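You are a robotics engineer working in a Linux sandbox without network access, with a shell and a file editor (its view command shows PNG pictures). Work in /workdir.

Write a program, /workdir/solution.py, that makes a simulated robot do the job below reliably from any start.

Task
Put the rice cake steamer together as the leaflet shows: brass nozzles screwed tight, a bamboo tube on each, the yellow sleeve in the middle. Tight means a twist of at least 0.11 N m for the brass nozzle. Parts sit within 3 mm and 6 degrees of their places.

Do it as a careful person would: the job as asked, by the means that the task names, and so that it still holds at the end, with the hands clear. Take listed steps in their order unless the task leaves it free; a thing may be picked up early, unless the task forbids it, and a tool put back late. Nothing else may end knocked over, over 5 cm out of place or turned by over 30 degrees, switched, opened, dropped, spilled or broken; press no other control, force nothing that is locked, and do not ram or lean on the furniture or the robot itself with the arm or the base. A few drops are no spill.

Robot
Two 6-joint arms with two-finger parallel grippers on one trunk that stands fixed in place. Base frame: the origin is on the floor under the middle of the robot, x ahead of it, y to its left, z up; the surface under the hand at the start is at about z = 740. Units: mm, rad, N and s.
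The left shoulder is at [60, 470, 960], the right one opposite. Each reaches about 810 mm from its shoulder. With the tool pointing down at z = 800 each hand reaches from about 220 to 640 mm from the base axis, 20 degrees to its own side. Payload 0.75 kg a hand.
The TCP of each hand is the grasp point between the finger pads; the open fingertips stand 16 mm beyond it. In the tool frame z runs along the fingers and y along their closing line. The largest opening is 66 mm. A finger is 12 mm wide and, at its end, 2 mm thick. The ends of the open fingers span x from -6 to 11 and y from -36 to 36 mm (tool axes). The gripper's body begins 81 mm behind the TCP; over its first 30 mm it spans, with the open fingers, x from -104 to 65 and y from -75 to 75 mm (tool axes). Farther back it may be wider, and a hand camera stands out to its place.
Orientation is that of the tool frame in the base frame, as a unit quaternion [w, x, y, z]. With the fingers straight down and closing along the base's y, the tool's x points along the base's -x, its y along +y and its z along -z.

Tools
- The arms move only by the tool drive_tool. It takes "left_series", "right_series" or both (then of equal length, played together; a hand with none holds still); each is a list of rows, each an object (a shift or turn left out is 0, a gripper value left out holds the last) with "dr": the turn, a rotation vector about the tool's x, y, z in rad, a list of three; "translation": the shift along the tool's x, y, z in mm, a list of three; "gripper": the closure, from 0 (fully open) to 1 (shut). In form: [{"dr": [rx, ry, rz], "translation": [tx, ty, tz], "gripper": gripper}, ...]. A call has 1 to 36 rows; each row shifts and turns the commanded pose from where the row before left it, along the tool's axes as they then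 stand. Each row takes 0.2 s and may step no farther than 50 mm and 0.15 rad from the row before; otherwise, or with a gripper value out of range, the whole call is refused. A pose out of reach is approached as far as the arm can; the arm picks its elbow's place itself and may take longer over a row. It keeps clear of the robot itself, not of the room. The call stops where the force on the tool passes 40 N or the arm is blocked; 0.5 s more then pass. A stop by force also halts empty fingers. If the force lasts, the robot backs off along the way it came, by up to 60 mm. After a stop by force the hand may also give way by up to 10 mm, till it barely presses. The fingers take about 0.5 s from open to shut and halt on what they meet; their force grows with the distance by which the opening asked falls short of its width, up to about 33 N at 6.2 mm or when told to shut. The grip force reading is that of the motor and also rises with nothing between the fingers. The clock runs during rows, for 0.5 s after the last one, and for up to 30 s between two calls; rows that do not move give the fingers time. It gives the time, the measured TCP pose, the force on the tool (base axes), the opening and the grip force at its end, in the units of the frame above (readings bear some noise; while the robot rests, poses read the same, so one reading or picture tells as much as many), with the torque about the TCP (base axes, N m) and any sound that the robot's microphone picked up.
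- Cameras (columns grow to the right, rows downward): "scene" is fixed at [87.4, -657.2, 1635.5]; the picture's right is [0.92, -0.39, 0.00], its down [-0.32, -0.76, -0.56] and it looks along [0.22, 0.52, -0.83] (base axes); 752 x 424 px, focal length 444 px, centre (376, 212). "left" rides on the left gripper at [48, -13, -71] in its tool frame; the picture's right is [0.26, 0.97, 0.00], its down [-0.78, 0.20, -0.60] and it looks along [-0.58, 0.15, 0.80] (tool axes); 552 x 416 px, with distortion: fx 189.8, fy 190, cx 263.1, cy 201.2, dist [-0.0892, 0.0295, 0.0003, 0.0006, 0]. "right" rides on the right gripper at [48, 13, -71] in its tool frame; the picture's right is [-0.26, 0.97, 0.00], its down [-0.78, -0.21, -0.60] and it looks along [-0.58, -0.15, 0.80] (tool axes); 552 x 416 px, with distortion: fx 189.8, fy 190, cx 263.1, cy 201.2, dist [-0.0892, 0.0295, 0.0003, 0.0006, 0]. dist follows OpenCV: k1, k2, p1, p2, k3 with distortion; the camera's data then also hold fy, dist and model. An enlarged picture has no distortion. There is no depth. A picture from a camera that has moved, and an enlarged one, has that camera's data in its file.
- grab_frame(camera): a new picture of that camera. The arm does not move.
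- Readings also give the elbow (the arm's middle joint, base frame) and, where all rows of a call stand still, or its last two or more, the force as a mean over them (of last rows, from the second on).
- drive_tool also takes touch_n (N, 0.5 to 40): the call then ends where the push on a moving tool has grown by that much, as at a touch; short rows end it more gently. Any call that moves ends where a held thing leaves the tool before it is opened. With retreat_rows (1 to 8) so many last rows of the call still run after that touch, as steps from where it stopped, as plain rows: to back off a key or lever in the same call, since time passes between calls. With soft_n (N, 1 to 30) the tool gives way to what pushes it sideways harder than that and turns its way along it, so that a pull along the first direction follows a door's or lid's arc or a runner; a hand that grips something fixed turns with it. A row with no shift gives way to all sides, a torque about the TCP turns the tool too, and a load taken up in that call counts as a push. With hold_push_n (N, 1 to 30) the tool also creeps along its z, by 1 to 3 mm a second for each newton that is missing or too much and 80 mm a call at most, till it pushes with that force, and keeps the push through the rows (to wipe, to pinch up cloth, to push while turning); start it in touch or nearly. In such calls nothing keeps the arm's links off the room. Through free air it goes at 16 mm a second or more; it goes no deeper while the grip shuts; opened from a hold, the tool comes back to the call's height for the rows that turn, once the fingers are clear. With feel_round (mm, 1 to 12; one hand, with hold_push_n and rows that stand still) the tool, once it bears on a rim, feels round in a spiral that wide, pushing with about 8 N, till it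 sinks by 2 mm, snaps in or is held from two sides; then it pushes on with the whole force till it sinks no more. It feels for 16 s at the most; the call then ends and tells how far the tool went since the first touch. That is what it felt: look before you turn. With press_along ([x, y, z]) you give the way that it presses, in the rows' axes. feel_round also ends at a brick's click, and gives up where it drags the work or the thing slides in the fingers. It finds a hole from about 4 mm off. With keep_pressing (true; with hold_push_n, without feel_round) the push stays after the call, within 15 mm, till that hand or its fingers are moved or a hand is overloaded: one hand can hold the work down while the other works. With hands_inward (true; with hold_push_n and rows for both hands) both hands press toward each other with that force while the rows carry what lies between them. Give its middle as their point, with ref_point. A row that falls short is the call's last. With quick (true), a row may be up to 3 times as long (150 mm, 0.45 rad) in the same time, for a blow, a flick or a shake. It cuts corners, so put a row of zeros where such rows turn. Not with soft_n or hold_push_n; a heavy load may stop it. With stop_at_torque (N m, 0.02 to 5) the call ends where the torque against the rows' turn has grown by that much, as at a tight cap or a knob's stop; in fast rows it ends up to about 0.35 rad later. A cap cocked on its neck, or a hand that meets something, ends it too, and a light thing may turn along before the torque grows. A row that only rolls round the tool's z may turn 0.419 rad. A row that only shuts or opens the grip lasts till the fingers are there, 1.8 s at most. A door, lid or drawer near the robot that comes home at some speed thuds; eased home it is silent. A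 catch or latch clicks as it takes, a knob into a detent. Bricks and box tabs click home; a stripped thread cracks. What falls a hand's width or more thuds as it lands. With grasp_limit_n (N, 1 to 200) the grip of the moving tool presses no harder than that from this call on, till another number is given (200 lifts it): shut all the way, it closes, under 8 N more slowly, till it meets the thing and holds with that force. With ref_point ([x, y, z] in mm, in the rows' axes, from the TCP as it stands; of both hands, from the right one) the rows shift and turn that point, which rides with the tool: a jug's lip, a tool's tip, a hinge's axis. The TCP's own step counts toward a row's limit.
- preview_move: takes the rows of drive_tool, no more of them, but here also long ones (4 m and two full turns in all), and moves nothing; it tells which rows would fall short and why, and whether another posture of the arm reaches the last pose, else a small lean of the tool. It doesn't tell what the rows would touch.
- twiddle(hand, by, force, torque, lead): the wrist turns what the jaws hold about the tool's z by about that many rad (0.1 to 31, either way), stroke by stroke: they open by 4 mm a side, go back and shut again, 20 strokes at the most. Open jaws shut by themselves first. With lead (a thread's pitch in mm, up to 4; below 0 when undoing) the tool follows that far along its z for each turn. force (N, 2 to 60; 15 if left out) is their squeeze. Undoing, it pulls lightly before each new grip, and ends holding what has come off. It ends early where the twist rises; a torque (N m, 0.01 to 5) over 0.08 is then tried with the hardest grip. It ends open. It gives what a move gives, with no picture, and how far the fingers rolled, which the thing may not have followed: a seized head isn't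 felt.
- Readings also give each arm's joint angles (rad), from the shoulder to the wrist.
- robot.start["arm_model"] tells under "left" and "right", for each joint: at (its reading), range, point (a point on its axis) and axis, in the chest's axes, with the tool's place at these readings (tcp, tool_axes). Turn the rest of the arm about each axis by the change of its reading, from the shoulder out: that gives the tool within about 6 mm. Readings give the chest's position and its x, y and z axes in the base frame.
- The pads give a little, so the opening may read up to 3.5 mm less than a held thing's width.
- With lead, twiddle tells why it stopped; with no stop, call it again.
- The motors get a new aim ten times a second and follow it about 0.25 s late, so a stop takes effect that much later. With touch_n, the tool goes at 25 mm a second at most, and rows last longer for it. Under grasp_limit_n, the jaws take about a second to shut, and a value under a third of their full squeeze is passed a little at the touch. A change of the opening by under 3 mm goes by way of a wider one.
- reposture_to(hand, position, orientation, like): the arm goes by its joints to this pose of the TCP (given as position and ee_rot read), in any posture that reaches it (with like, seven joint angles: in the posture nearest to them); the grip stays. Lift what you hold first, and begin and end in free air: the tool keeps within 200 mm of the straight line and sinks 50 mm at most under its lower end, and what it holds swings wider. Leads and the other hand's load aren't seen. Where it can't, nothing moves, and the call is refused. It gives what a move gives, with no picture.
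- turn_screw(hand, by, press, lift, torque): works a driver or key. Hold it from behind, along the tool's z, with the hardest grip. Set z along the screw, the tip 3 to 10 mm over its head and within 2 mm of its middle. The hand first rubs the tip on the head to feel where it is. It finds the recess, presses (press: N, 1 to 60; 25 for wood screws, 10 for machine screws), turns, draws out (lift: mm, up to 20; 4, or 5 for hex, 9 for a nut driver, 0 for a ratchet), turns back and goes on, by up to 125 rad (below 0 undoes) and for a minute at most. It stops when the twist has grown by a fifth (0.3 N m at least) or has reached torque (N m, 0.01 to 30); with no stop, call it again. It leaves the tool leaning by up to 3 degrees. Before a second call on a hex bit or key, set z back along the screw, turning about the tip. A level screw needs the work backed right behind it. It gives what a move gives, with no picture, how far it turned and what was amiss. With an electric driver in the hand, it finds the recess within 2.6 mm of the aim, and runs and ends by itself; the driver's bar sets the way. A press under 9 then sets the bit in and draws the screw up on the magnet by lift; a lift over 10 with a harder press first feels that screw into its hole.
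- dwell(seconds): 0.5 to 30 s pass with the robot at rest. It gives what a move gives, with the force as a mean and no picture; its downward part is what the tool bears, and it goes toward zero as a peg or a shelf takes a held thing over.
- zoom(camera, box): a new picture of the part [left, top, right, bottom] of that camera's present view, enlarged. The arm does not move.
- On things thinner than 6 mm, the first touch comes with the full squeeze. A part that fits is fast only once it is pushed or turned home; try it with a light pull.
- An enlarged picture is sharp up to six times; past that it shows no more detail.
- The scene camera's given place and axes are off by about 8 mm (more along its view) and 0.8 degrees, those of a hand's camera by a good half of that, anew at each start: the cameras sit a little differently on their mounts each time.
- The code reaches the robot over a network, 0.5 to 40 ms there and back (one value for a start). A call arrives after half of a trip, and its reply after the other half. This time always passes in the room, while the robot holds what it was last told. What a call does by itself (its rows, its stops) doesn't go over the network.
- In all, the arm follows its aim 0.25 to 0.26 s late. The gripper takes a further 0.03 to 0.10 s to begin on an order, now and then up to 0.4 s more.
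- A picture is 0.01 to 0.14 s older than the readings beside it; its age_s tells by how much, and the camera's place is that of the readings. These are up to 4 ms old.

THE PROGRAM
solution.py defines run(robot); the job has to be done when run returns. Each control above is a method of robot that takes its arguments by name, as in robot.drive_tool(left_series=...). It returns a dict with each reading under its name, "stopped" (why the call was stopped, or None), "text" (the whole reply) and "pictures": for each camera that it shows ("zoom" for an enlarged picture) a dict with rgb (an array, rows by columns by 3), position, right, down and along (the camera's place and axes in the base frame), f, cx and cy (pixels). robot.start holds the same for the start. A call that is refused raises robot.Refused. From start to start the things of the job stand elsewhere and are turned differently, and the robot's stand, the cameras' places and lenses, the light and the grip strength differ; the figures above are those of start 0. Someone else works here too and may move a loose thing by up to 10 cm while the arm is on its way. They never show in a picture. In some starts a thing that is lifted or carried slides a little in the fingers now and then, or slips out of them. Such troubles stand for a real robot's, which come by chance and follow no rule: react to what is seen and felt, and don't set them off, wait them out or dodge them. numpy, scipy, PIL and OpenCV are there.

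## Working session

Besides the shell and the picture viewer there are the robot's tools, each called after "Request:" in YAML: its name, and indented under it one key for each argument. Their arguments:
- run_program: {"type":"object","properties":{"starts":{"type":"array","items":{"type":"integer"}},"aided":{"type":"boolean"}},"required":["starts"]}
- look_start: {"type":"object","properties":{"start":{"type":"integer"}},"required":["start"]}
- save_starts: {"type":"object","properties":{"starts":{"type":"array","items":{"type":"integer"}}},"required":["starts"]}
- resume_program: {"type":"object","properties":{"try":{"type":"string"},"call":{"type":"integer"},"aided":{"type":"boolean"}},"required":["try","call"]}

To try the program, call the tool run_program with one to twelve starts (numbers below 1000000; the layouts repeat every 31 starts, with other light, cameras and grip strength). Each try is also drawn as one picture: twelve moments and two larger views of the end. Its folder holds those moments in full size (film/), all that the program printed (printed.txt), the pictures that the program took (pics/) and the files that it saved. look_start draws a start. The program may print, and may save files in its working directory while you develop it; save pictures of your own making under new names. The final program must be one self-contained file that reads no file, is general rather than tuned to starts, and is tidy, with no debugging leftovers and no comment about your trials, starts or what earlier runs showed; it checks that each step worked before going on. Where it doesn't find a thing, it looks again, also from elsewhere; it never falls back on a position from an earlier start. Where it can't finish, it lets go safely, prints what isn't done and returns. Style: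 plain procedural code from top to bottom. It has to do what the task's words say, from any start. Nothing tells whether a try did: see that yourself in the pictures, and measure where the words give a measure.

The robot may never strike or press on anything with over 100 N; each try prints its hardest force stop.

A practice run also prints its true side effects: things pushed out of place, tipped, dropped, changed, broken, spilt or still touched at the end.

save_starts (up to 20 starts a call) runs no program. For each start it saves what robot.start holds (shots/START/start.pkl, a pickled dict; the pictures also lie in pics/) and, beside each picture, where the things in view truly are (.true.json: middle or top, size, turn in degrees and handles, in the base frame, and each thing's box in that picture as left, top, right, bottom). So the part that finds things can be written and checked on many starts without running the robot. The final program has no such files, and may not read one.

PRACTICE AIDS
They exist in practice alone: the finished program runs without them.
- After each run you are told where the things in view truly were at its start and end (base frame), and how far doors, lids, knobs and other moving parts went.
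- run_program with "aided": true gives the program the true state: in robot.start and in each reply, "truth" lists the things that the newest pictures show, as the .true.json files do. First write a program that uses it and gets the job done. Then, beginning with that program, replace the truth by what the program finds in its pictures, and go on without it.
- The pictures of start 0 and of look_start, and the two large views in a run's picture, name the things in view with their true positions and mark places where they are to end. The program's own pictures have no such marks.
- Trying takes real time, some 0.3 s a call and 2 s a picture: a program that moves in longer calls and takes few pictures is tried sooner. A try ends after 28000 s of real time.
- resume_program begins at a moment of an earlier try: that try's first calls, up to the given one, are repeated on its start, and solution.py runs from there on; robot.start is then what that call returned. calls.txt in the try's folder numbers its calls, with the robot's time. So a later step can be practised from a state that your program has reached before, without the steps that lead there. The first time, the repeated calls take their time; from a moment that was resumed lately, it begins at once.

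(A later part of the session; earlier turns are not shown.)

```bash
cd /workdir; ls; wc -l src/*.py dev.py; cat src/j_main.py
```

```text
a.txt
b.txt
build.sh
cal
col.pkl
dev.py
dims.py
e1.py
e2.py
e3.py
e4.py
e5.py
e6.py
e7.py
e8.py
ed.py
exp.py
jba.py
lid13.pkl
m.png
m0.png
m1.png
mont.py
off.py
old
par.sh
par2.sh
par3.sh
pics
rl.py
runs
shots
solution.py
src
start0
sv0.pkl
sv1.pkl
sv11.pkl
sv14.pkl
sv15.pkl
sv2.pkl
sv4.pkl
sv5.pkl
sv6.pkl
sv7.pkl
sv8.pkl
sv9.pkl
t_at.py
t_black.py
t_cache.py
t_cal.py
t_calls.py
t_ck.py
t_close.py
t_col.py
t_d.py
t_det.py
t_dim2.py
t_dim3.py
t_find.py
t_foot.py
t_j.py
t_lay.py
t_lg.py
t_lidchk.py
t_lidhist.py
t_lv.py
t_n.py
t_plan.py
t_probe.py
t_resurvey.py
t_route.py
t_seat.py
t_sv.py
t_tab.py
t_true.py
t_true2.py
t_true3.py
t_true4.py
t_txt.py
t_views.py
t_x.py
tr.sh
w0.pkl
w1.pkl
w10.pkl
w11.pkl
w12.pkl
w13.pkl
w14.pkl
w15.pkl
w2.pkl
w3.pkl
w4.pkl
w5.pkl
w6.pkl
w7.pkl
w8.pkl
w9.pkl
x_probe.py
x_twist.py
xlib.py
   137 src/a_core.py
   135 src/b_move.py
   216 src/c_see.py
   173 src/d_calib.py
   148 src/e_parts.py
   333 src/f_find.py
   125 src/g_room.py
   318 src/h_plan.py
   309 src/i_act.py
   233 src/j_main.py
   146 dev.py
  2273 total


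# ---------------------------------------------------------------- the job

MOST_STEPS, MOST_TROUBLES = 80, 14
MISHAPS = Trouble, ValueError, cv2.error  # the last two where a fit or a plan has nothing to go by
# Poses of the left hand for looking over the table: x, y, z, heading and lean. The right hand mirrors them.
SURVEY = np.array([(250, 180, 1020, -20, 0), (340, 70, 960, -35, 0), (455, 30, 960, -25, 25), (470, 170, 990, 15, 20),
                   (570, 300, 960, -85, 5), (450, 330, 950, -20, 25), (470, 470, 960, 10, 20), (330, 480, 980, 25, 5),
                   (330, 330, 950, -50, 5), (250, 470, 1050, 0, 0)], float)


def survey_pictures(hand):
    """Pictures from all over the hand's side; each further survey takes them from somewhere else."""
    take_turn(hand)
    heights, pictures = height_map(S.things, [2 * TRAVEL_MARGIN]), []
    elsewhere = np.random.default_rng(S.troubles).uniform(-1, 1, SURVEY.shape) * (25, 35, 0, 25, 0) * (S.troubles > 0)
    for x, y, z, heading, lean in SURVEY + elsewhere:
        T = pointing([x, SIDE[hand] * y, z], np.radians(SIDE[hand] * heading), np.radians(lean))
        T = at(max(0, 30 - headroom(heights, T[None], hand_cloud(WIDEST)).min()) * Z) @ T
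        if slack(hand, backward(hand, T)) > 0:
            travel(hand, T, WIDEST)
            pictures.append(snapshot(hand))
    return pictures


def survey():
    """Look over the whole table. The first survey that finds the things also calibrates the arms."""
    pictures = {hand: survey_pictures(hand) for hand in SIDE}
    first = S.table is None
    if first:
        for hand in SIDE:
            find_mount(hand, pictures[hand])
    views = [hand_view(hand, picture) for hand in SIDE for picture in pictures[hand]]
    if first:
        spots = calibrate(views)
        for hand, arm in S.arm.items():
            balance_colours(hand, views)
            view = next(v for v in views if v.hand == hand)
            arm.blank = Bag(camera=np.eye(4), f=view.f, centre=view.centre, lens=view.lens, usable=view.usable)
    find_things(views)
    found = but(None, [S.boiler, S.lid] * (not S.lid_on) + S.boards + loose_parts())
    level = [thing for thing in found if straighten(thing)]
    if first:
        S.clutter = find_clutter(spots)
        S.table = cv2.convexHull(np.vstack([corners(t)[:, :2] for t in level]).astype(np.float32))
    for thing in S.things:
        if thing.pose is None:
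            raise Trouble(f"the {thing} isn't found")
    S.lid_on, S.checked, S.surveyed = bool(lid_offset() < 15), False, True
    for thing in loose_parts():
        note_stud(thing)


def set_aside(thing, path, target=None):
    """Set a part down somewhere else. If the hand can't get at a thing, a near neighbour goes first."""
    def distance(part):
        return length(corners(thing)[:, :2] - middle(part)[:2]).min()

    way = way_aside(pick_options(thing), path, (), target) if thing.kind in HEIGHT else None
    for neighbour in sorted(but(thing, loose_parts()), key=distance):
        if not way and distance(neighbour) < 115:
            way = way_aside(pick_options(neighbour), path, [thing])
    if not way:
        raise Trouble(f"no hand gets at the {thing}")
    carry(way)


def bring_boiler(path):
    """Slide the boiler along a path. What is in the way is set aside first."""
    blocking, thing = in_the_way(path), steamer_handle()
    own_path = path @ inverse(S.boiler.pose) @ thing.pose
    way = None if blocking else way_to_drag(thing, own_path)
    if way:
        drag(way, own_path[-1])
    else:
        parts = blocking or loose_parts()
        set_aside(min(parts, key=lambda t: length(place(path) - middle(t)).min() - corners(t)[:, 2].max()), path)


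def step_for_room():
    """The next step that brings the boiler within reach, or frees a part that the steamer would bar; or None."""
    too_far = untightened() and out_of_reach(S.boiler.pose) > (16 if S.lid_on else 8)
    badly_placed = too_far or np.isinf(lid_strain(S.boiler.pose))
    stuck = [part for part in barred_parts(S.boiler.pose) if np.isinf(pick_options(part).costs).all()]
    path = boiler_path(stuck) if badly_placed or stuck else None
    ahead = S.boiler.pose[None] if path is None else path
    for part in barred_parts(ahead[-1]):
        way = way_aside(pick_options(part), ahead)
        if way:
            return "making room round the boiler", lambda: carry(way)
    return None if path is None else ("sliding the boiler", lambda: bring_boiler(path))


def mount(choices):
    """Of these pairs of a thing and a stud, do the easiest. A part that is awkward is first set down somewhere better."""
    options, target, here = [], None, S.boiler.pose[None]
    for thing, stud in choices:
        if target is None or thing.kind == "sleeve":
            target = mounting(thing, stud)
        way = way_to_mount(pick_options(thing), target)
        options.append((way.cost if way else np.inf, way, thing, target))
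    cost, way, thing, target = min(options, key=lambda option: option[0])
    if way is None:
        set_aside(thing, here, target)
    else:
        aside = cost > 7 and thing.kind in HEIGHT and way_aside(pick_options(thing), here, (), target)
        carry(aside if aside and aside.onward + 3 < cost else way)


def lid_is_seated(view):
    """The boiler's handles tell whether the lid sits in the middle and all the way down. None if they don't show."""
    measure_resting(view, S.lid)
    guess, others = on_the_table(S.lid.pose), but(S.boiler, S.things)
    T, share = max((fit([view], HANDLES, guess @ at(aside * Y), (4, 4, 0.7), (0, 0, 0.5), CLOSE_REACHES, others)
                    for aside in (0, -7, 7)), key=lambda result: result[1])
    if share < GOOD_FIT or crossing_edges(view, HANDLES, guess, others) < 5:
        return None
    S.boiler.pose = on_the_table(T)
    return bool(lid_offset() < 4.2 and tilt_of(S.lid.pose) < 0.028)


def check_steamer():
    """Measure all that has been put together. What seems amiss or doesn't show is looked at from other sides."""
    verdicts, doubtful = [], [t for t in mounted_parts() if t.kind != "nozzle" or not mounted("tube", t.stud)]
    S.boiler.pose = on_the_table(S.lid.pose)
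    handles = Bag(form=HANDLES, pose=S.boiler.pose)
    for _ in range(5):
        view = look_down_on([S.lid] + (doubtful if any(verdicts) else [handles]))
        verdicts.append(any(verdicts) or lid_is_seated(view))
        doubtful = [part for part in doubtful if not is_in_place(view, part)]
        if (any(verdicts) and not doubtful) or verdicts.count(False) > 2:
            break
        shun()
    S.lid_on = S.checked = any(verdicts) or (False not in verdicts and bool(tilt_of(S.lid.pose) < 0.028))
    if S.lid_on:
        join_lid_and_boiler(S.lid.pose)
        for part in doubtful:
            part.stud = None
        if doubtful:
            raise Trouble(f"the {doubtful[0]} isn't on its stud any more")


def bare(kind):
    """The studs that lack a part of this kind, from right to left."""
    return sorted((stud for stud in range(len(STUDS)) if not mounted(kind, stud)), key=lambda stud: seat(kind, stud)[1, 3])


def stud_for(part):
    """The leaflet shows the red sleeve on the left, the yellow one in the middle, the green one on the right."""
    if part.colour == "yellow":
        return 1
    studs = [stud for stud in bare(part.kind) if stud != 1 or part.kind != "sleeve"]
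    return studs[0] if part.colour in ("brass", "green") else studs[-1]


def next_step():
    """The next step, as words and a function; None when all is done. The parts go on in the leaflet's order."""
    if not S.surveyed:
        return "looking over the table", survey
    if S.lid_on and not S.checked:
        return "checking the steamer", check_steamer
    step = step_for_room() if S.lid_on or not lid_lies_on_boiler() else None
    if step:
        return step
    if not S.lid_on:
        return "putting the lid on", lambda: mount([(S.lid, None)])
    for nozzle in untightened():
        if nozzle.stud is not None:
            return "screwing a nozzle tight", lambda: screw(nozzle)
    for kind in HEIGHT:
        if bare(kind):
            return f"putting the {kind}s on", lambda: mount([(t, stud_for(t)) for t in loose_parts() if t.kind == kind])
    return None


def let_go():
    """Set down what is held where it was taken, open the hand and lift it."""
    hand = S.hand
    try:
        if S.held and S.taken_at is not None and opening(hand) > GRIPS[S.held.kind].size - 5:
            travel(hand, at(HOVER * Z) @ S.taken_at)
            lower(hand, S.taken_at @ S.hold, 0)
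            S.held.pose = S.taken_at @ S.hold
    except (*MISHAPS, S.robot.Refused) as trouble:
        print(f"While setting down the {S.held}: {trouble}.")
    S.held = None
    try:
        jaws(hand, opening(hand) + OPEN_NARROW)
        park(hand)
    except (*MISHAPS, S.robot.Refused) as trouble:
        print(f"While lifting the hand: {trouble}.")


def what_is_left():
    left = ["the lid isn't on"] * (not S.lid_on) + [f"a {part} isn't on" for part in loose_parts()]
    left += ["a nozzle isn't tight" for part in mounted_parts() if part.kind == "nozzle" and not part.tight]
    return ", ".join(left) or "the last check and the clearing of the hands"


def begin(robot):
    S.robot, S.reply = robot, robot.start
    S.arm = {hand: Bag(offsets=np.zeros(6), shift=np.zeros(3), shunned=[], idle_twists=[]) for hand in SIDE}
    S.boiler, S.lid, S.boards = Thing("boiler"), Thing("lid"), [Thing("nozzle board"), Thing("tube board")]
    S.things = [S.boiler, S.lid] + [Thing(kind, colour) for kind, colour in ROUND_PARTS]
    S.clutter, S.table, S.hand, S.held, S.hold = [], None, "left", None, None
    S.surveyed, S.lid_on, S.checked, S.troubles = False, False, False, 0
    for hand in SIDE:
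        forget_aim(hand)


def run(robot):
    begin(robot)
    for _ in range(MOST_STEPS):
        doing = "planning"
        try:
            step = next_step()
            if step is None:
                for hand in SIDE:
                    park(hand)
                print("The steamer is put together.")
                return
            doing, action = step
            action()
        except (*MISHAPS, robot.Refused) as trouble:
            print(f"While {doing}: {trouble}.")
            S.surveyed, S.troubles = False, S.troubles + 1
            shun()
            let_go()
            if S.troubles > MOST_TROUBLES:
                break
    let_go()
    print(f"Not done: {what_is_left()}.")
```

```bash
cd /workdir; cat src/a_core.py src/b_move.py src/c_see.py
```

```text
"""Puts the rice cake steamer together: lid, three screwed nozzles, three tubes, three sleeves.

The hand cameras first calibrate the arms and find the parts. Every part is measured again just
before it is gripped, while it is held, and after it is let go. Lengths are in mm, angles in rad.
"""
from functools import lru_cache
from types import SimpleNamespace as Bag

import cv2
import numpy as np
from scipy.spatial.transform import Rotation

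S = Bag()  # the robot, its last reply, and what is known of the arms and of the things
X, Y, Z = np.eye(3)


class Trouble(Exception):
    """A step didn't go as it should."""


# ---------------------------------------------------------------- poses, as 4 x 4 matrices or arrays of them

def unit(v):
    return v / np.linalg.norm(v, axis=-1, keepdims=True)


def length(v):
    return np.linalg.norm(v, axis=-1)


def at(p):
    p = np.asarray(p, float)
    T = np.zeros(p.shape[:-1] + (4, 4)) + np.eye(4)
    T[..., :3, 3] = p
    return T


def about(axis, angle):
    """A turn about X, Y or Z."""
    k = int(np.argmax(axis))
    i, j = (k + 1) % 3, (k + 2) % 3
    T = np.zeros(np.shape(angle) + (4, 4)) + np.eye(4)
    T[..., i, i] = T[..., j, j] = np.cos(angle)
    T[..., j, i], T[..., i, j] = np.sin(angle), -np.sin(angle)
    return T


def frame(R, p):
    T = at(p)
    T[..., :3, :3] = R
    return T


def turn(vector):
    return cv2.Rodrigues(np.asarray(vector, float))[0]


def turn_vector(R):
    return Rotation.from_matrix(R).as_rotvec()


def place(T):
    return T[..., :3, 3]


def apply(T, points):
    return points @ np.swapaxes(T[..., :3, :3], -1, -2) + (place(T) if T.ndim == 2 else place(T)[..., None, :])


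def inverse(T):
    return np.linalg.inv(T)


def between(A, B, share):
    R = A[:3, :3] @ turn(share * turn_vector(A[:3, :3].T @ B[:3, :3]))
    return frame(R, place(A) + share * (place(B) - place(A)))


def gap(A, B):
    """The distance and the angle between two poses."""
    return length(place(A) - place(B)), length(turn_vector(A[:3, :3].T @ B[:3, :3]))


def tilt_of(T):
    return np.arccos(np.clip(T[..., 2, 2], -1, 1))


def yaw_of(T):
    return np.arctan2(T[..., 1, 0], T[..., 0, 0])


def pointing(p, heading=0.0, lean=0.0):
    """A tool pose with the fingers down, leaning toward the heading; the camera looks that way too."""
    return at(p) @ about(Z, heading) @ about(Y, np.pi - np.asarray(lean))


def grid(*axes):
    return np.stack(np.meshgrid(*axes, indexing="ij"), -1).reshape(-1, len(axes)).astype(float)


# ---------------------------------------------------------------- the arms

SIDE = {"left": 1, "right": -1}
ELBOW_OFFSET, UPPER_ARM, FOREARM, HAND, WIDEST = 59.55, 300.0, 300.0, 199.7, 66.0
JOINT_LOW = np.array([-2.2, -1.5, 0.42, -2.7, 0.22, -2.95])
JOINT_HIGH = np.array([2.2, 1.17, 2.7, 2.7, 2.1, 2.95])


def shoulder(hand):
    return np.array([60.0, SIDE[hand] * 470.0, 960.0]) + S.arm[hand].shift


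def forward(hand, q):
    s, q = -SIDE[hand], np.moveaxis(q, -1, 0)
    elbow = at(shoulder(hand)) @ about(Z, s * q[0]) @ about(Y, q[1]) @ at([ELBOW_OFFSET, 0, UPPER_ARM])
    wrist = elbow @ about(Y, q[2]) @ at(FOREARM * Z)
    return wrist @ about(Z, s * q[3]) @ about(Y, q[4]) @ about(Z, s * q[5]) @ at(HAND * Z)


def backward(hand, T):
    """The joint angles of tool poses; NaN where the arm is too short."""
    s, w = -SIDE[hand], place(T) - HAND * T[..., :3, 2] - shoulder(hand)
    upper, span = np.hypot(ELBOW_OFFSET, UPPER_ARM), length(w)
    span = np.where((span > 100) & (span < upper + FOREARM), span, np.nan)
    waist, slope = np.arctan2(w[..., 1], w[..., 0]), np.arctan2(length(w[..., :2]), w[..., 2])
    first = slope - np.arccos((upper**2 + span**2 - FOREARM**2) / (2 * upper * span))
    first -= np.arctan2(ELBOW_OFFSET, UPPER_ARM)
    second = slope + np.arccos((FOREARM**2 + span**2 - upper**2) / (2 * FOREARM * span))
    M = about(Y, -second) @ about(Z, -waist) @ T
    return np.stack([s * waist, first, second - first, s * np.arctan2(M[..., 1, 2], M[..., 0, 2]),
                     tilt_of(M), s * np.arctan2(M[..., 2, 1], -M[..., 2, 0])], -1)


def slack(hand, q):
    """How far true joint angles are from the nearest limit; below 0 if out of reach."""
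    q = q - S.arm[hand].offsets
    return np.nan_to_num(np.minimum(q - JOINT_LOW, JOINT_HIGH - q).min(-1), nan=-1)


# ---------------------------------------------------------------- moving the soft arms

JOINT_BAND = np.array([0.0013, 0.0105, 0.0033, 0.003, 0.0015, 0.0015])  # half of the friction's dead band
JOINT_STILL = np.array([0.0005, 0.0007, 0.001, 0.004, 0.004, 0.006])


def read_pose(hand):
    w, x, y, z = S.reply[hand + "_ee_rot"]
    return frame(Rotation.from_quat([x, y, z, w]).as_matrix(), S.reply[hand + "_position"])


def finer(hand, angles, reckoned):
    """The motors' angles, refined by a tool pose that the robot has reckoned from them."""
    fine = backward(hand, at(S.arm[hand].shift) @ reckoned)
    return fine if np.abs(fine - angles).max() < 0.03 else angles


def motors(hand):
    return finer(hand, np.array(S.reply[hand + "_joint angles"])[[0, 1, 3, 4, 5, 6]], read_pose(hand))


def joints(hand):
    return motors(hand) + S.arm[hand].offsets


def tool(hand):
    """Where the tool truly is."""
    return forward(hand, joints(hand))


def opening(hand):
    return S.reply[hand + "_opening"]


def forget_aim(hand):
    """At the start and after a stop, the robot's aim lies where the arm stands."""
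    arm = S.arm[hand]
    arm.aim, arm.sag, arm.way = motors(hand), np.zeros(6), np.zeros(6)


def command(hand, rows):
    """Tells whether the rows ran to their end."""
    S.reply = S.robot.drive_tool(**{hand + "_series": rows})
    if S.reply["stopped"] or "out of reach" in S.reply["text"]:
        forget_aim(hand)
        return False
    return True


def send(hand, rows):
    for k in range(0, len(rows), 36):
        if not command(hand, rows[k:k + 36]):
            raise Trouble(f"the {hand} arm " + ("was stopped" if S.reply["stopped"] else "fell short"))


def drive(hand, path):
    """Drive through true joint angles. Each joint's aim leads by its sag and by its friction band."""
    arm = S.arm[hand]
    if np.isnan(path).any() or slack(hand, path).min() < min(-0.06, slack(hand, joints(hand)) - 0.02):
        raise Trouble(f"a pose is out of the {hand} arm's reach")
    last = turned = motors(hand)
    aim, way, lead, rows = arm.aim, arm.way, arm.aim - last, []
    for q in path - arm.offsets:
        moving = np.abs(q - last) > JOINT_STILL
        flips = moving & (np.sign(q - last) != way)
        way = np.where(moving, np.sign(q - last), way)
        lead = np.where(flips, arm.sag + way * JOINT_BAND, lead)
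        turned, last = np.where(flips, last, turned), np.where(moving, q, last)
        A, B = forward(hand, aim), forward(hand, last + lead)
        far, angle = gap(A, B)
        n = int(max(far / 48, angle / 0.145)) + 1
        for k in range(n):
            step = inverse(between(A, B, k / n)) @ between(A, B, (k + 1) / n)
            rows.append({"translation": place(step).tolist(), "dr": turn_vector(step[:3, :3]).tolist()})
        aim = last + lead
    send(hand, rows + [{}])
    q = motors(hand)
    if np.abs(aim - q).max() > 0.25:
        forget_aim(hand)
        raise Trouble(f"the {hand} arm didn't get where it was sent")
    arm.sag = np.where((q - turned) * way > 0.003, aim - q - way * JOINT_BAND, arm.sag)
    arm.aim, arm.way = aim, way


def step_to(hand, T):
    drive(hand, backward(hand, T[None]))


def eased(rows):
    """Shares of a way, one for each row, that begin and end gently."""
    n = max(1, int(np.ceil(rows)))
    steps = np.ones(n) if n < 3 else np.r_[0.3, 0.7, np.ones(n - 2), 0.7, 0.3]
    return np.cumsum(steps) / steps.sum()


def line(hand, T, speed=80):
    """Move straight to a pose."""
    A = tool(hand)
    far, angle = gap(A, T)
    drive(hand, backward(hand, np.array([between(A, T, s) for s in eased(max(far, 300 * angle) / (0.2 * speed))])))


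def rise(hand, height, speed=80):
    line(hand, at(height * Z) @ tool(hand), speed)


def settle(hand, T, point=np.zeros(3), within=0.6, axes=(1, 1, 1)):
    """Correct what the soft joints leave over, till a point of the tool's frame is where T has it along these axes."""
    for _ in range(6):
        A = tool(hand)
        miss, askew = (apply(T, point) - apply(A, point)) * axes, all(axes) and gap(A, T)[1] > 0.015
        if length(miss * [1, 1, 0.5]) < within and not askew:
            return
        step_to(hand, T if askew else at(0.9 * miss) @ A)


def roll(hand, angle, push=0.0):
    """Turn the last joint alone, and follow along the tool's z."""
    arm, n = S.arm[hand], int(abs(angle) / 0.41) + 1
    send(hand, [{"dr": [0, 0, float(angle / n)], "translation": [0, 0, float(push / n)]}] * n + [{}])
    arm.aim = backward(hand, forward(hand, arm.aim) @ at(push * Z) @ about(Z, angle))
    arm.way[5] = np.sign(-SIDE[hand] * angle) or arm.way[5]


def jaws(hand, width):
    command(hand, [{"gripper": float(1 - min(width, WIDEST) / WIDEST)}])


def swing_path(hand, a, b, speed=180):
    """Joint angles from a to b, one set for each row."""
    tips = place(forward(hand, a + np.linspace(0, 1, 7)[:, None] * (b - a)))
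    rows = max(length(np.diff(tips, axis=0)).sum() / (0.2 * speed), np.abs(b - a).max() / (0.2 * speed / 270))
    return a + eased(rows)[:, None] * (b - a)


# ---------------------------------------------------------------- pictures, outlines and fits

def make_view(picture, camera, width):
    """A picture with its camera's true pose and its colour gradients."""
    rgb = picture["rgb"]
    soft = np.log(cv2.GaussianBlur(rgb.astype(np.float32), (0, 0), 0.8) + 30)
    gx, gy = (cv2.Sobel(soft, cv2.CV_32F, a, 1 - a, scale=2500).astype(np.int16) for a in (1, 0))
    k1, k2, p1, p2 = np.array(picture.get("dist", np.zeros(5)), float)[:4]
    grain = np.percentile(length(gx[::3, ::3]), 30)
    return Bag(rgb=rgb, gx=gx, gy=gy, width=width, camera=camera, lens=(k1, k2, p1, p2),
               f=np.array([picture["f"], picture.get("fy", picture["f"])]),
               centre=np.array([picture["cx"], picture["cy"]]), faint=max(240, 3.5 * grain),
               usable=np.ones(rgb.shape[:2], bool))


def project(view, points):
    """Pixels and depths of points. What lies outside of the lens's field gets a pixel off the picture."""
    v = (points - place(view.camera)) @ view.camera[:3, :3]
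    depth = np.maximum(v[..., 2], 1e-3)
    x, y = np.clip(v[..., 0] / depth, -2.3, 2.3), np.clip(v[..., 1] / depth, -2.3, 2.3)
    k1, k2, p1, p2 = view.lens
    r = x * x + y * y
    bulge = 1 + r * (k1 + k2 * r)
    pixels = np.stack([x * bulge + 2 * p1 * x * y + p2 * (r + 2 * x * x),
                       y * bulge + p1 * (r + 2 * y * y) + 2 * p2 * x * y], -1)
    return pixels * view.f + view.centre, depth


def lookup(image, pixels, outside=0):
    u, v = np.rint(pixels[..., 0]).astype(int), np.rint(pixels[..., 1]).astype(int)
    inside = (u >= 2) & (v >= 2) & (u < image.shape[1] - 2) & (v < image.shape[0] - 2)
    values = image[np.where(inside, v, 0), np.where(inside, u, 0)]
    values[~inside] = outside
    return values


def loop(half_x, half_y, radius, z, x=0.0, y=0.0, spacing=2.5):
    """Points and tangents round a level rectangle with round corners."""
    a = np.linspace(0, 2 * np.pi, max(24, 4 * int(np.pi * radius / spacing / 2)), endpoint=False) + 0.01
    c, s = np.cos(a), np.sin(a)
    parts = [np.c_[x + np.sign(c) * (half_x - radius) + radius * c,
                   y + np.sign(s) * (half_y - radius) + radius * s, z + 0 * a, -s, c, 0 * a]]
    for sign in (1, -1):
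        if half_x > radius:
            parts.append(stroke([x - half_x + radius, y + sign * half_y, z], [x + half_x - radius, y + sign * half_y, z], 4))
        if half_y > radius:
            parts.append(stroke([x + sign * half_x, y - half_y + radius, z], [x + sign * half_x, y + half_y - radius, z], 4))
    return np.vstack(parts)


def ring(radius, z, x=0.0, y=0.0):
    return loop(radius, radius, radius, z, x, y)


def stroke(a, b, spacing=2.5):
    a, b = np.array(a, float), np.array(b, float)
    n = max(2, int(length(b - a) / spacing))
    return np.c_[a + (b - a) * ((np.arange(n)[:, None] + 0.5) / n), np.tile(unit(b - a), (n, 1))]


def shape(lines=(), rods=(), blocks=(), slabs=()):
    """Edges (lines), upright cylinders (x, y, radius, foot, top) and boxes (low, high corner).

    Rods and blocks show their silhouettes and hide what is behind them; slabs only hide."""
    return Bag(lines=list(lines), rods=list(rods), blocks=list(blocks), slabs=list(slabs))


def inside(form, points):
    """Which points lie in the form's solids."""
    out = np.zeros(len(points), bool)
    for low, high in form.blocks + form.slabs:
        out |= ((points > low) & (points < high)).all(1)
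    for x, y, radius, foot, top in form.rods:
        out |= (length(points[:, :2] - [x, y]) < radius) & (points[:, 2] > foot) & (points[:, 2] < top)
    return out


def hidden(form, eye, points):
    """Which points the form's solids hide from the eye; all in the form's frame."""
    d = points - eye
    d = np.where(np.abs(d) < 1e-9, 1e-9, d)
    out = np.zeros(len(points), bool)
    for low, high in form.blocks + form.slabs:
        a, b = (np.add(low, 0.3) - eye) / d, (np.subtract(high, 0.3) - eye) / d
        near, far = np.minimum(a, b).max(1), np.maximum(a, b).min(1)
        out |= (near < far) & (near < 1) & (far > 0)
    for x, y, radius, foot, top in form.rods:
        e = eye[:2] - [x, y]
        flat = (d[:, :2] ** 2).sum(1)
        mid = -(d[:, :2] @ e) / flat
        half = np.sqrt(np.maximum(mid**2 - (e @ e - (radius - 0.3) ** 2) / flat, 0))
        a, b = (foot + 0.3 - eye[2]) / d[:, 2], (top - 0.3 - eye[2]) / d[:, 2]
        near, far = np.maximum(mid - half, np.minimum(a, b)), np.minimum(mid + half, np.maximum(a, b))
        out |= (near < far) & (near < 1) & (far > 0)
    return out


def outline(form, eye):
    """Points and tangents of the edges that an eye sees; all in the form's frame."""
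    parts = list(form.lines)
    for x, y, radius, foot, top in form.rods:
        e = eye[:2] - [x, y]
        if length(e) > radius + 1:
            for sign in (1, -1):
                a = np.arctan2(e[1], e[0]) + sign * np.arccos(radius / length(e))
                p = [x + radius * np.cos(a), y + radius * np.sin(a)]
                parts.append(stroke([*p, foot], [*p, top], 3.5))
    for low, high in form.blocks:
        faces = [(low, np.less(eye, low)), (high, np.greater(eye, high))]
        for k in range(3):
            i, j = (k + 1) % 3, (k + 2) % 3
            for at_i, shows_i in faces:
                for at_j, shows_j in faces:
                    if shows_i[i] != shows_j[j]:
                        a, b = np.zeros(3), np.zeros(3)
                        a[[i, j, k]], b[[i, j, k]] = (at_i[i], at_j[j], low[k] + 1), (at_i[i], at_j[j], high[k] - 1)
                        parts.append(stroke(a, b))
    edges = np.vstack(parts)
    return edges[~hidden(form, eye, edges[:, :3])]


def visible_edges(view, form, T, others):
    eye = place(view.camera)
    edges = outline(form, apply(inverse(T), eye))
    points, tangents = apply(T, edges[:, :3]), edges[:, 3:] @ T[:3, :3].T
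    shown = lookup(view.usable, project(view, points)[0], False)
    for other in others:
        back = inverse(other.pose)
        shown &= ~hidden(other.form, apply(back, eye), apply(back, points))
    return points[shown], tangents[shown]


def crossing_edges(view, form, T, others):
    """How many visible edge points run across the way that most of them run. It takes both ways to fix a place."""
    tangents = visible_edges(view, form, T, others)[1][:, :2]
    return np.linalg.eigvalsh(tangents.T @ tangents)[0]


def match_edges(view, points, tangents, reach):
    """For each point: how far the picture's edge lies beside it (mm), how clear it is, and
    how that distance changes as the point moves."""
    pixels, depth = project(view, points)
    slope = np.stack([project(view, points + 0.1 * e)[0] - pixels for e in np.eye(3)], -1) / 0.1
    along = unit(np.einsum("nij,nj->ni", slope, tangents) + 1e-9)
    across = np.c_[-along[:, 1], along[:, 0]]
    pull = np.einsum("ni,nij->nj", across, slope)
    scale = length(pull)
    span = np.maximum(reach * scale, 1.6)
    steps = np.arange(-np.ceil(min(span.max(), 60)) - 1, np.ceil(min(span.max(), 60)) + 1.1, 0.7)
    steps -= steps.mean()
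    probes = (pixels[:, None] + steps[:, None] * across[:, None]).astype(np.float32)
    gx, gy = (cv2.remap(g, probes, None, cv2.INTER_LINEAR) for g in (view.gx, view.gy))
    a, b = across[:, :1, None], across[:, 1:, None]
    crossing = length(gx * a + gy * b)
    strength = (crossing - 1.5 * length(gy * a - gx * b)) * lookup(view.usable, probes, False)
    left, mid, right = crossing[:, :-2], crossing[:, 1:-1], crossing[:, 2:]
    strength, steps = strength[:, 1:-1], steps[1:-1]
    peaks = (mid >= left) & (mid > right) & (strength > 0.5 * view.faint)
    clear = strength / (np.abs(strength) + view.faint)
    merit = peaks * clear * np.exp(-0.7 * (steps / span[:, None]) ** 2) * (np.abs(steps) <= span[:, None])
    n, best = np.arange(len(points)), merit.argmax(1)
    fine = 0.35 * (right - left)[n, best] / np.maximum((2 * mid - left - right)[n, best], 1e-9)
    found = merit[n, best] > 0
    return np.where(found, steps[best] + fine, 0) / scale, found * clear[n, best], pull / scale[:, None], scale


def robust_step(found, reach, firm, away):
    """A least-squares step that discounts stray edges, and the share of the edges that match after it.

    found has a row for each edge point: its distance, clearness and scale, and the distance's derivatives."""
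    off, clear, scale, J = found[:, 0], found[:, 1], found[:, 2], found[:, 3:]
    spread, step = np.hypot(0.3, 0.4 / scale), np.zeros(len(away))
    for loose in (0.6 * reach, 0.4 * reach, 0.25 * reach, 0.25 * reach):
        w = clear / (1 + ((off - J @ step) / np.maximum(loose, spread)) ** 2) ** 2 / spread**2 / 6
        step = np.linalg.solve(J.T @ (J * w[:, None]) + firm, J.T @ (w * off) - firm @ away)
    return step, np.mean(clear * np.exp(-0.5 * ((off - J @ step) / (1.3 * spread)) ** 2))


def fit(views, form, T, shift, tilt, reaches, others=()):
    """Move a pose till the form's outline lies on the pictures' edges. Gives it and the share that matches.

    shift (mm) and tilt (degrees) tell how far it may move along and about the base's axes."""
    first, firm, share = T, np.diag(1 / (np.r_[shift, np.radians(tilt)] + 1e-5) ** 2), 0.0
    for reach in reaches:
        found = []
        for view in views:
            points, tangents = visible_edges(view, form, T, others)
            if len(points) >= 15:
                off, clear, pull, scale = match_edges(view, points, tangents, reach)
                found.append(np.c_[off, clear, scale, pull, np.cross(points - place(T), pull)])
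        if not found:
            return first, 0.0
        away = np.r_[place(T) - place(first), turn_vector(T[:3, :3] @ first[:3, :3].T)]
        step, share = robust_step(np.vstack(found), reach, firm, away)
        T = frame(turn(step[3:]) @ T[:3, :3], place(T) + step[:3])
    return T, share


def scan(views, form, poses, shifts, step, others=(), count=2):
    """The poses whose outlines lie best on the pictures' edges, each tried at all the shifts (step mm apart)."""
    scores = np.zeros((len(poses), len(shifts)))
    for view in views:
        doubled = ((view.gx + np.complex64(1j) * view.gy) ** 2).sum(2)
        doubled *= view.usable / (np.abs(doubled) + np.float32(1.5 * view.faint) ** 2)
        blur = np.clip(0.35 * step * view.f[0] / project(view, place(poses[0]))[1], 0.7, 12)
        field = cv2.GaussianBlur(np.dstack([doubled.real, doubled.imag]), (0, 0), blur).view(np.complex64)[..., 0]
        field *= max(1, blur / 2)
        for score, T in zip(scores, poses):
            points, tangents = visible_edges(view, form, T, others)
            few = slice(0, None, len(points) // 70 + 1)
            along = (project(view, points[few] + 0.1 * tangents[few])[0] - project(view, points[few])[0]) @ [1, 1j]
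            found = lookup(field, project(view, points[few] + shifts[:, None])[0])
            score -= (found * np.exp(-2j * np.angle(along))).real.sum(1) / (len(along) + 15)
    return [at(shifts[scores[k].argmax()]) @ poses[k] for k in np.argsort(-scores.max(1))[:count]]
```

```bash
cd /workdir; cat src/d_calib.py src/e_parts.py
```

```text
# ---------------------------------------------------------------- where the cameras and the hands truly are

# One finger in the tool's axes, y counted from half of the opening: three edges, and solids that cover it.
FINGER_EDGES = [[(-3.0, 0.3, 13), (-23.05, 6.0, -40)], [(7.9, 3.4, 13.3), (16.54, 22.44, -30)],
                [(-0.3, 0.05, 16), (5.9, 0.2, 16)]]
FINGER_HULLS = [[(-1.8, 0, 16), (7.4, 0.2, 16), (7.4, 2.2, 16), (16.5, 22.4, -30), (19, 7, -45), (-30, 7.5, -56),
                 (-20, 30, -45)],
                [(16.5, 8, -30), (20, 22, -33), (20, 44, -37), (24, 44, -48), (24, 8, -48), (-30, 7.5, -56),
                 (-30, 7, -85), (10, 7, -80), (10, 50, -75)]]
# The likely size of an arm's errors: of its joints, of its camera's place and turn, and of its shoulder's place.
SPREAD = np.r_[np.radians([0.12, 0.25, 0.25, 2.5, 1.5, 3]), [0.4] * 3, np.radians([0.2] * 3), 0.7, 0.7, 1.2]
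WITH_FOREARM = np.array([-0.325, -0.1, 0, 0, 0, 0])  # errors that go with an error in the forearm's roll


def given_pose(picture):
    axes = np.array([picture["right"], picture["down"], picture["along"]], float).T
    return frame(Rotation.from_matrix(axes).as_matrix(), picture["position"])


def finger_points(points, side, width):
    return (np.array(points, float) + [0, width / 2, 0]) * [1, side, 1]


def finger_edges(width):
    return [stroke(*finger_points(edge, side, width), 1.5) for side in (1, -1) for edge in FINGER_EDGES]


def mask_fingers(view, mount):
    seen_from_tool = Bag(**{**vars(view), "camera": mount})
    mask = np.zeros(view.usable.shape, np.uint8)
    for side in (1, -1):
        for hull in FINGER_HULLS:
            corners = finger_points(hull, side, view.width)
            shares = np.linspace(0, 1, 5)[:, None, None, None]
            cloud = (corners + shares * (corners[:, None] - corners)).reshape(-1, 3)
            cv2.fillConvexPoly(mask, cv2.convexHull(np.rint(project(seen_from_tool, cloud)[0]).astype(np.int32)), 1)
    margin = 2 * int(view.f[0] / 70) + 1
    view.usable = cv2.dilate(mask, np.ones((margin, margin), np.uint8)) == 0


def camera_of(hand, angles):
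    """The true pose of a hand's camera at these motor angles."""
    return forward(hand, angles + S.arm[hand].offsets) @ S.arm[hand].mount


def hand_view(hand, picture):
    angles = finer(hand, picture["angles"], given_pose(picture) @ inverse(S.arm[hand].given_mount))
    view = make_view(picture, camera_of(hand, angles), picture["width"])
    view.hand, view.angles = hand, angles
    mask_fingers(view, S.arm[hand].mount)
    return view


def snapshot(hand, box=None):
    """A picture of a hand's camera, or of a part of its field, with the arm at rest."""
    S.reply = S.robot.dwell(seconds=0.5)
    if box is None:
        picture = S.robot.grab_frame(camera=hand)["pictures"][hand]
    else:
        picture = S.robot.zoom(camera=hand, box=[int(side) for side in box])["pictures"]["zoom"]
    return {**picture, "angles": motors(hand), "width": opening(hand), "tool": read_pose(hand)}


def find_mount(hand, pictures):
    """Find the camera's pose on the hand from the open fingers: they alone stay put in all pictures."""
    arm, given = S.arm[hand], np.array([inverse(p["tool"]) @ given_pose(p) for p in pictures])
    arm.given_mount = nominal = frame(Rotation.from_matrix(given[:, :3, :3]).mean().as_matrix(), place(given).mean(0))
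    steady = np.percentile(np.array([p["rgb"] for p in pictures]), 70, axis=0).astype(np.uint8)
    view = make_view({**pictures[0], "rgb": steady}, nominal, WIDEST)
    light = cv2.GaussianBlur(np.log(steady.mean(2, dtype=np.float32) + 20), (0, 0), 1.5)
    edges = finger_edges(WIDEST)
    inward = np.vstack([np.tile(d, (len(e), 1)) for e, d in zip(edges, [X, -X, -Z] * 2)])[::2] * 1.5
    points = np.vstack(edges)[::2, :3]
    across = np.arange(-14, 14.1, 1.0)
    best, offset = -np.inf, None
    for along in np.arange(-26, 26.1, 2.0):
        shifts = grid(across, across, [along])[:, None] @ nominal[:3, :3].T
        outer, inner = (lookup(light, project(view, points + s * inward - shifts)[0]) for s in (-1, 1))
        contrast = (outer - inner).clip(-1, 0.8).mean(1)
        if contrast.max() > best:
            best, offset = contrast.max(), shifts[contrast.argmax(), 0]
    fingers = shape([e - np.r_[place(nominal) + offset, 0, 0, 0] for e in edges])
    T, share = fit([view], fingers, at(place(nominal)), (8, 8, 8), (0.35,) * 3, (3, 2, 1.5, 1, 0.7, 0.7))
    if share < 0.4:
        raise Trouble(f"the {hand} camera doesn't show its fingers clearly")
    arm.mount = arm.rough_mount = at(place(nominal) + offset) @ inverse(T) @ nominal


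def rays(view, pixels):
    K = np.array([[view.f[0], 0, view.centre[0]], [0, view.f[1], view.centre[1]], [0, 0, 1]])
    flat = cv2.undistortPointsIter(np.array(pixels, float)[:, None], K, np.array(view.lens), None, None, (3, 40, 1e-9))
    return np.c_[flat[:, 0], np.ones(len(flat))]


def tie_points(views):
    """Spots that show in three or more views: rows of (spot, view, ray in the camera's axes)."""
    sift, matcher, found, root = cv2.SIFT_create(1500, contrastThreshold=0.01), cv2.BFMatcher(), [], {}
    for view in views:
        free = cv2.erode(view.usable.astype(np.uint8), np.ones((7, 7), np.uint8))
        keys, looks = sift.detectAndCompute(cv2.cvtColor(view.rgb, cv2.COLOR_RGB2GRAY), free)
        looks = np.sqrt(looks / looks.sum(1, keepdims=True))
        found.append((rays(view, [k.pt for k in keys]), looks))

    def leader(key):
        while root.setdefault(key, key) != key:
            key = root[key]
        return key

    for i, a in enumerate(views):
        for j, b in enumerate(views[:i]):
            base = b.camera[:3, 3] - a.camera[:3, 3]
            if np.linalg.norm(base) > 400:
                continue
            pairs = np.array([(m.queryIdx, m.trainIdx) for m, n in matcher.knnMatch(found[i][1], found[j][1], k=2)
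                              if m.distance < 0.78 * n.distance], int).reshape(-1, 2)
            u, v = found[i][0][pairs[:, 0]], found[j][0][pairs[:, 1]]
            fair = np.abs((unit(np.cross(base, u @ a.camera[:3, :3].T)) * unit(v @ b.camera[:3, :3].T)).sum(1)) < 0.25
            if fair.sum() < 12:
                continue
            agree = cv2.findEssentialMat(u[fair, :2], v[fair, :2], np.eye(3), cv2.RANSAC, 0.999, 0.9 / a.f[0])[1]
            if agree is not None and agree.sum() >= 12:
                for m, n in pairs[fair][agree[:, 0] > 0]:
                    root[leader((i, m))] = leader((j, n))
    tracks = {}
    for key in list(root):
        tracks.setdefault(leader(key), []).append(key)
    tracks = [t for t in tracks.values() if len({i for i, _ in t}) == len(t) >= 3]
    return np.array([(k, i, *unit(found[i][0][m])) for k, track in enumerate(tracks) for i, m in track])


def triangulate(ties, cameras, weights):
    """The spots, and for each sighting its miss (rad) and its distance."""
    spot, T = ties[:, 0].astype(int), cameras[ties[:, 1].astype(int)]
    d = np.einsum("nij,nj->ni", T[:, :3, :3], ties[:, 2:])
    A = (np.eye(3) - d[:, :, None] * d[:, None, :]) * weights[:, None, None]
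    rows = np.c_[A.reshape(-1, 9), np.einsum("nij,nj->ni", A, T[:, :3, 3])]
    sums = np.stack([np.bincount(spot, column) for column in rows.T], 1)
    spots = np.linalg.solve(sums[:, :9].reshape(-1, 3, 3) + 1e-9 * np.eye(3), sums[:, 9:, None])[..., 0]
    v = spots[spot] - T[:, :3, 3]
    return spots, np.cross(unit(v), d), np.linalg.norm(v, axis=1)


def assume(errors, views):
    """Take these errors, in units of SPREAD, and give the views' cameras.

    However large the joints' errors are, the TCP reads nearly true over the table in front of its shoulder."""
    for (hand, arm), e in zip(S.arm.items(), errors.reshape(2, -1) * SPREAD):
        arm.offsets, arm.shift, T = e[:6] + e[3] * WITH_FOREARM, 0 * Z, pointing([280, SIDE[hand] * 455, 800])
        arm.shift = e[12:] + place(T - forward(hand, backward(hand, T) + arm.offsets))
        arm.mount = at(e[6:9]) @ arm.rough_mount @ frame(turn(e[9:12]), 0 * Z)
    for view in views:
        view.camera = camera_of(view.hand, view.angles)
    return np.array([view.camera for view in views])


def calibrate(views):
    """Find the errors that make all views agree. Gives the well-seen spots of the room."""
    ties = tie_points(views)
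    if len(ties) < 150:
        raise Trouble("the pictures have too little in common to calibrate the arms")
    errors, trust, near = np.zeros(2 * len(SPREAD)), np.ones(len(ties)), 1.0
    for _ in range(14):
        spots, miss, distance = triangulate(ties, assume(errors, views), trust * near)
        miss = length(miss)
        trust, near = 1 / (1 + (miss / max(0.002, 1.5 * np.median(miss))) ** 2), (300 / distance.clip(100, 3000)) ** 2
        r = [(triangulate(ties, assume(errors + 1e-3 * e, views), trust * near)[1] * np.sqrt(trust)[:, None]).ravel()
             for e in np.vstack([0 * errors, np.eye(len(errors))])]
        J = (np.array(r[1:]) - r[0]).T / 1e-3 / 0.012
        errors -= np.linalg.solve(J.T @ J + np.eye(len(errors)), J.T @ r[0] / 0.012 + errors)
    assume(errors, views)
    return spots[np.bincount(ties[:, 0].astype(int), miss > 0.006) == 0]


# ---------------------------------------------------------------- the things, each from the middle of its foot

TABLE, BOARD, RIM, SKIRT = 740.0, 10.0, 65.0, 8.0
PLATE, STUD_TOP, STUDS, TAB_Y = 12.0, 21.1, (-70.0, 0.0, 70.0), 50.9
DISC_TOP, THREAD = 12.0, 4.5  # a nozzle rests THREAD over the plate before it is screwed down
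LID_SEAT = at((RIM - SKIRT) * Z)


def board_form(half_x, half_y, pegs):
    return shape([loop(half_x, half_y, 1, BOARD)], [(x, 44, 8, BOARD, 23) for x in pegs],
                 [([-half_x, half_y - 6, BOARD], [half_x, half_y, 32])], [([-half_x, -half_y, 0], [half_x, half_y, BOARD])])


FORMS = {
    "boiler": shape([loop(115, 55, 8.5, RIM), loop(113, 53, 6.5, RIM)],
                    blocks=[([115, -21.6, 43], [133, 21.6, 48]), ([-133, -21.6, 43], [-115, 21.6, 48])],
                    slabs=[([-115, -55, 0], [115, 55, RIM - 1])]),
    "lid": shape([loop(116.4, 56.8, 9.5, PLATE)] + [ring(r, STUD_TOP, x) for x in STUDS for r in (4.7, 3.3)],
                 [(x, 0, 5.8, PLATE, STUD_TOP - 2) for x in STUDS],
                 [([-17.4, y - 3.5, PLATE], [17.4, y + 3.5, 29]) for y in (-TAB_Y, TAB_Y)],
                 [([-117.5, -58, SKIRT - 2], [117.5, 58, PLATE])]),
    "nozzle": shape([ring(19.9, 0), ring(19.65, DISC_TOP), ring(9, DISC_TOP), ring(7, 35), ring(3.95, 35)],
                    [(0, 0, 19.9, 0, DISC_TOP - 0.2), (0, 0, 9, DISC_TOP, 31)]),
    "tube": shape([ring(r, z) for r in (13.4, 10.5) for z in (0.3, 109.7)] + [ring(14.4, 53.5), ring(14.4, 56.5)],
                  [(0, 0, 14.1, 0.5, 109.2)]),
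    "sleeve": shape([ring(18.2, 0), ring(15, 0), ring(18.2, 55), ring(15, 55)], [(0, 0, 19, 0.5, 54)]),
    "nozzle board": board_form(135, 125, ()),
    "tube board": board_form(110, 110, STUDS),
}
HANDLES = shape(blocks=FORMS["boiler"].blocks, slabs=FORMS["boiler"].slabs)  # what shows of the boiler under its lid
HEIGHT = {"nozzle": 35.0, "tube": 110.0, "sleeve": 55.0}
ROUND_PARTS = [("sleeve", "red"), ("sleeve", "green"), ("sleeve", "yellow")] + 3 * [("tube", "bamboo")] + 3 * [("nozzle", "brass")]


class Thing:
    """stud is the number of the stud that a part has been put on; turned and tight tell how far a nozzle is screwed."""

    def __init__(self, kind, colour=None):
        self.kind, self.colour, self.form = kind, colour, FORMS[kind]
        self.pose, self.stud, self.turned, self.tight = None, None, 0.0, False

    def __str__(self):
        return f"{self.colour} {self.kind}" if self.colour else self.kind


def solids(form):
    """The corners of the form's convex pieces."""
    pieces = [np.vstack([ring(radius, z, x, y)[:, :3] for z in (foot, top)]) for x, y, radius, foot, top in form.rods]
    return pieces + [grid(*zip(low, high)) for low, high in form.blocks + form.slabs]


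def corners(thing):
    return apply(thing.pose, np.vstack(solids(thing.form)))


def thing_cloud(thing):
    points = np.vstack([thing.form.lines[0][::2, :3]] + [piece[::3] for piece in solids(thing.form)])
    return np.vstack([points * [1, 1, share] for share in (0, 0.33, 0.67, 1)])


def middle(thing):
    return corners(thing).mean(0)


def but(thing, things):
    """The other things, as far as their places are known."""
    return [t for t in things if t is not thing and t.pose is not None]


def beside(thing):
    """The things that stay where they are when this one is carried."""
    return [t for t in but(thing, S.things) if thing is not S.lid or t.stud is None]


def over(thing, points, margin=0.0):
    """Which points lie over a board or over the boiler's body."""
    low, high = thing.form.slabs[0]
    return (np.abs(apply(inverse(thing.pose), points)[..., :2]) < np.add(high[:2], margin)).all(-1)


def level_at(points):
    """The height of the table or board at these points."""
    return TABLE + BOARD * np.any([over(board, points) for board in S.boards], axis=0)


def on_the_table(T):
    return at([*place(T)[:2], TABLE]) @ about(Z, yaw_of(T))


def loose_parts():
    return [t for t in S.things if t.kind in HEIGHT and t.stud is None]


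def mounted_parts():
    return [t for t in S.things if t.stud is not None]


def untightened():
    return [t for t in S.things if t.kind == "nozzle" and not t.tight]


def mounted(kind, stud):
    return next((t for t in S.things if t.kind == kind and t.stud == stud), None)


def seat(kind, stud, tight=True):
    """Where a part belongs on the lid."""
    height = DISC_TOP if kind != "nozzle" else 0 if tight else THREAD
    return S.lid.pose @ at([STUDS[stud], 0, PLATE + height])


def follow_lid():
    for thing in mounted_parts():
        thing.pose = seat(thing.kind, thing.stud, thing.tight)


def lid_like(T):
    """The lid's pose, or that with a half turn if it is nearer to T."""
    return min((S.lid.pose, S.lid.pose @ about(Z, np.pi)), key=lambda pose: gap(pose, T)[1])


def lid_offset():
    """How far the lid's edge is from its place on the boiler."""
    goal, edge = S.boiler.pose @ LID_SEAT, np.array([110 * X, -110 * X, 50 * Y, -50 * Y])
    return np.abs(apply(inverse(goal) @ lid_like(goal), edge) - edge).max()


def lid_lies_on_boiler():
    return bool(over(S.boiler, place(S.lid.pose)))


def join_lid_and_boiler(T):
    """The boiler stands at the place and the turn of T, and the lid sits on it."""
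    S.boiler.pose = on_the_table(T)
    S.lid.pose = S.boiler.pose @ LID_SEAT
    follow_lid()


def sits_on(stud, kind, T):
    local = inverse(seat(kind, stud, False)) @ T
    return length(local[:2, 3]) < 6 and -8 < local[2, 3] < (3 if kind == "nozzle" else 9) and tilt_of(local) < 0.15


def note_stud(thing):
    """Note on which stud a part has been seen to sit, if on any."""
    thing.stud = next((stud for stud in range(len(STUDS)) if sits_on(stud, thing.kind, thing.pose)), None)
```

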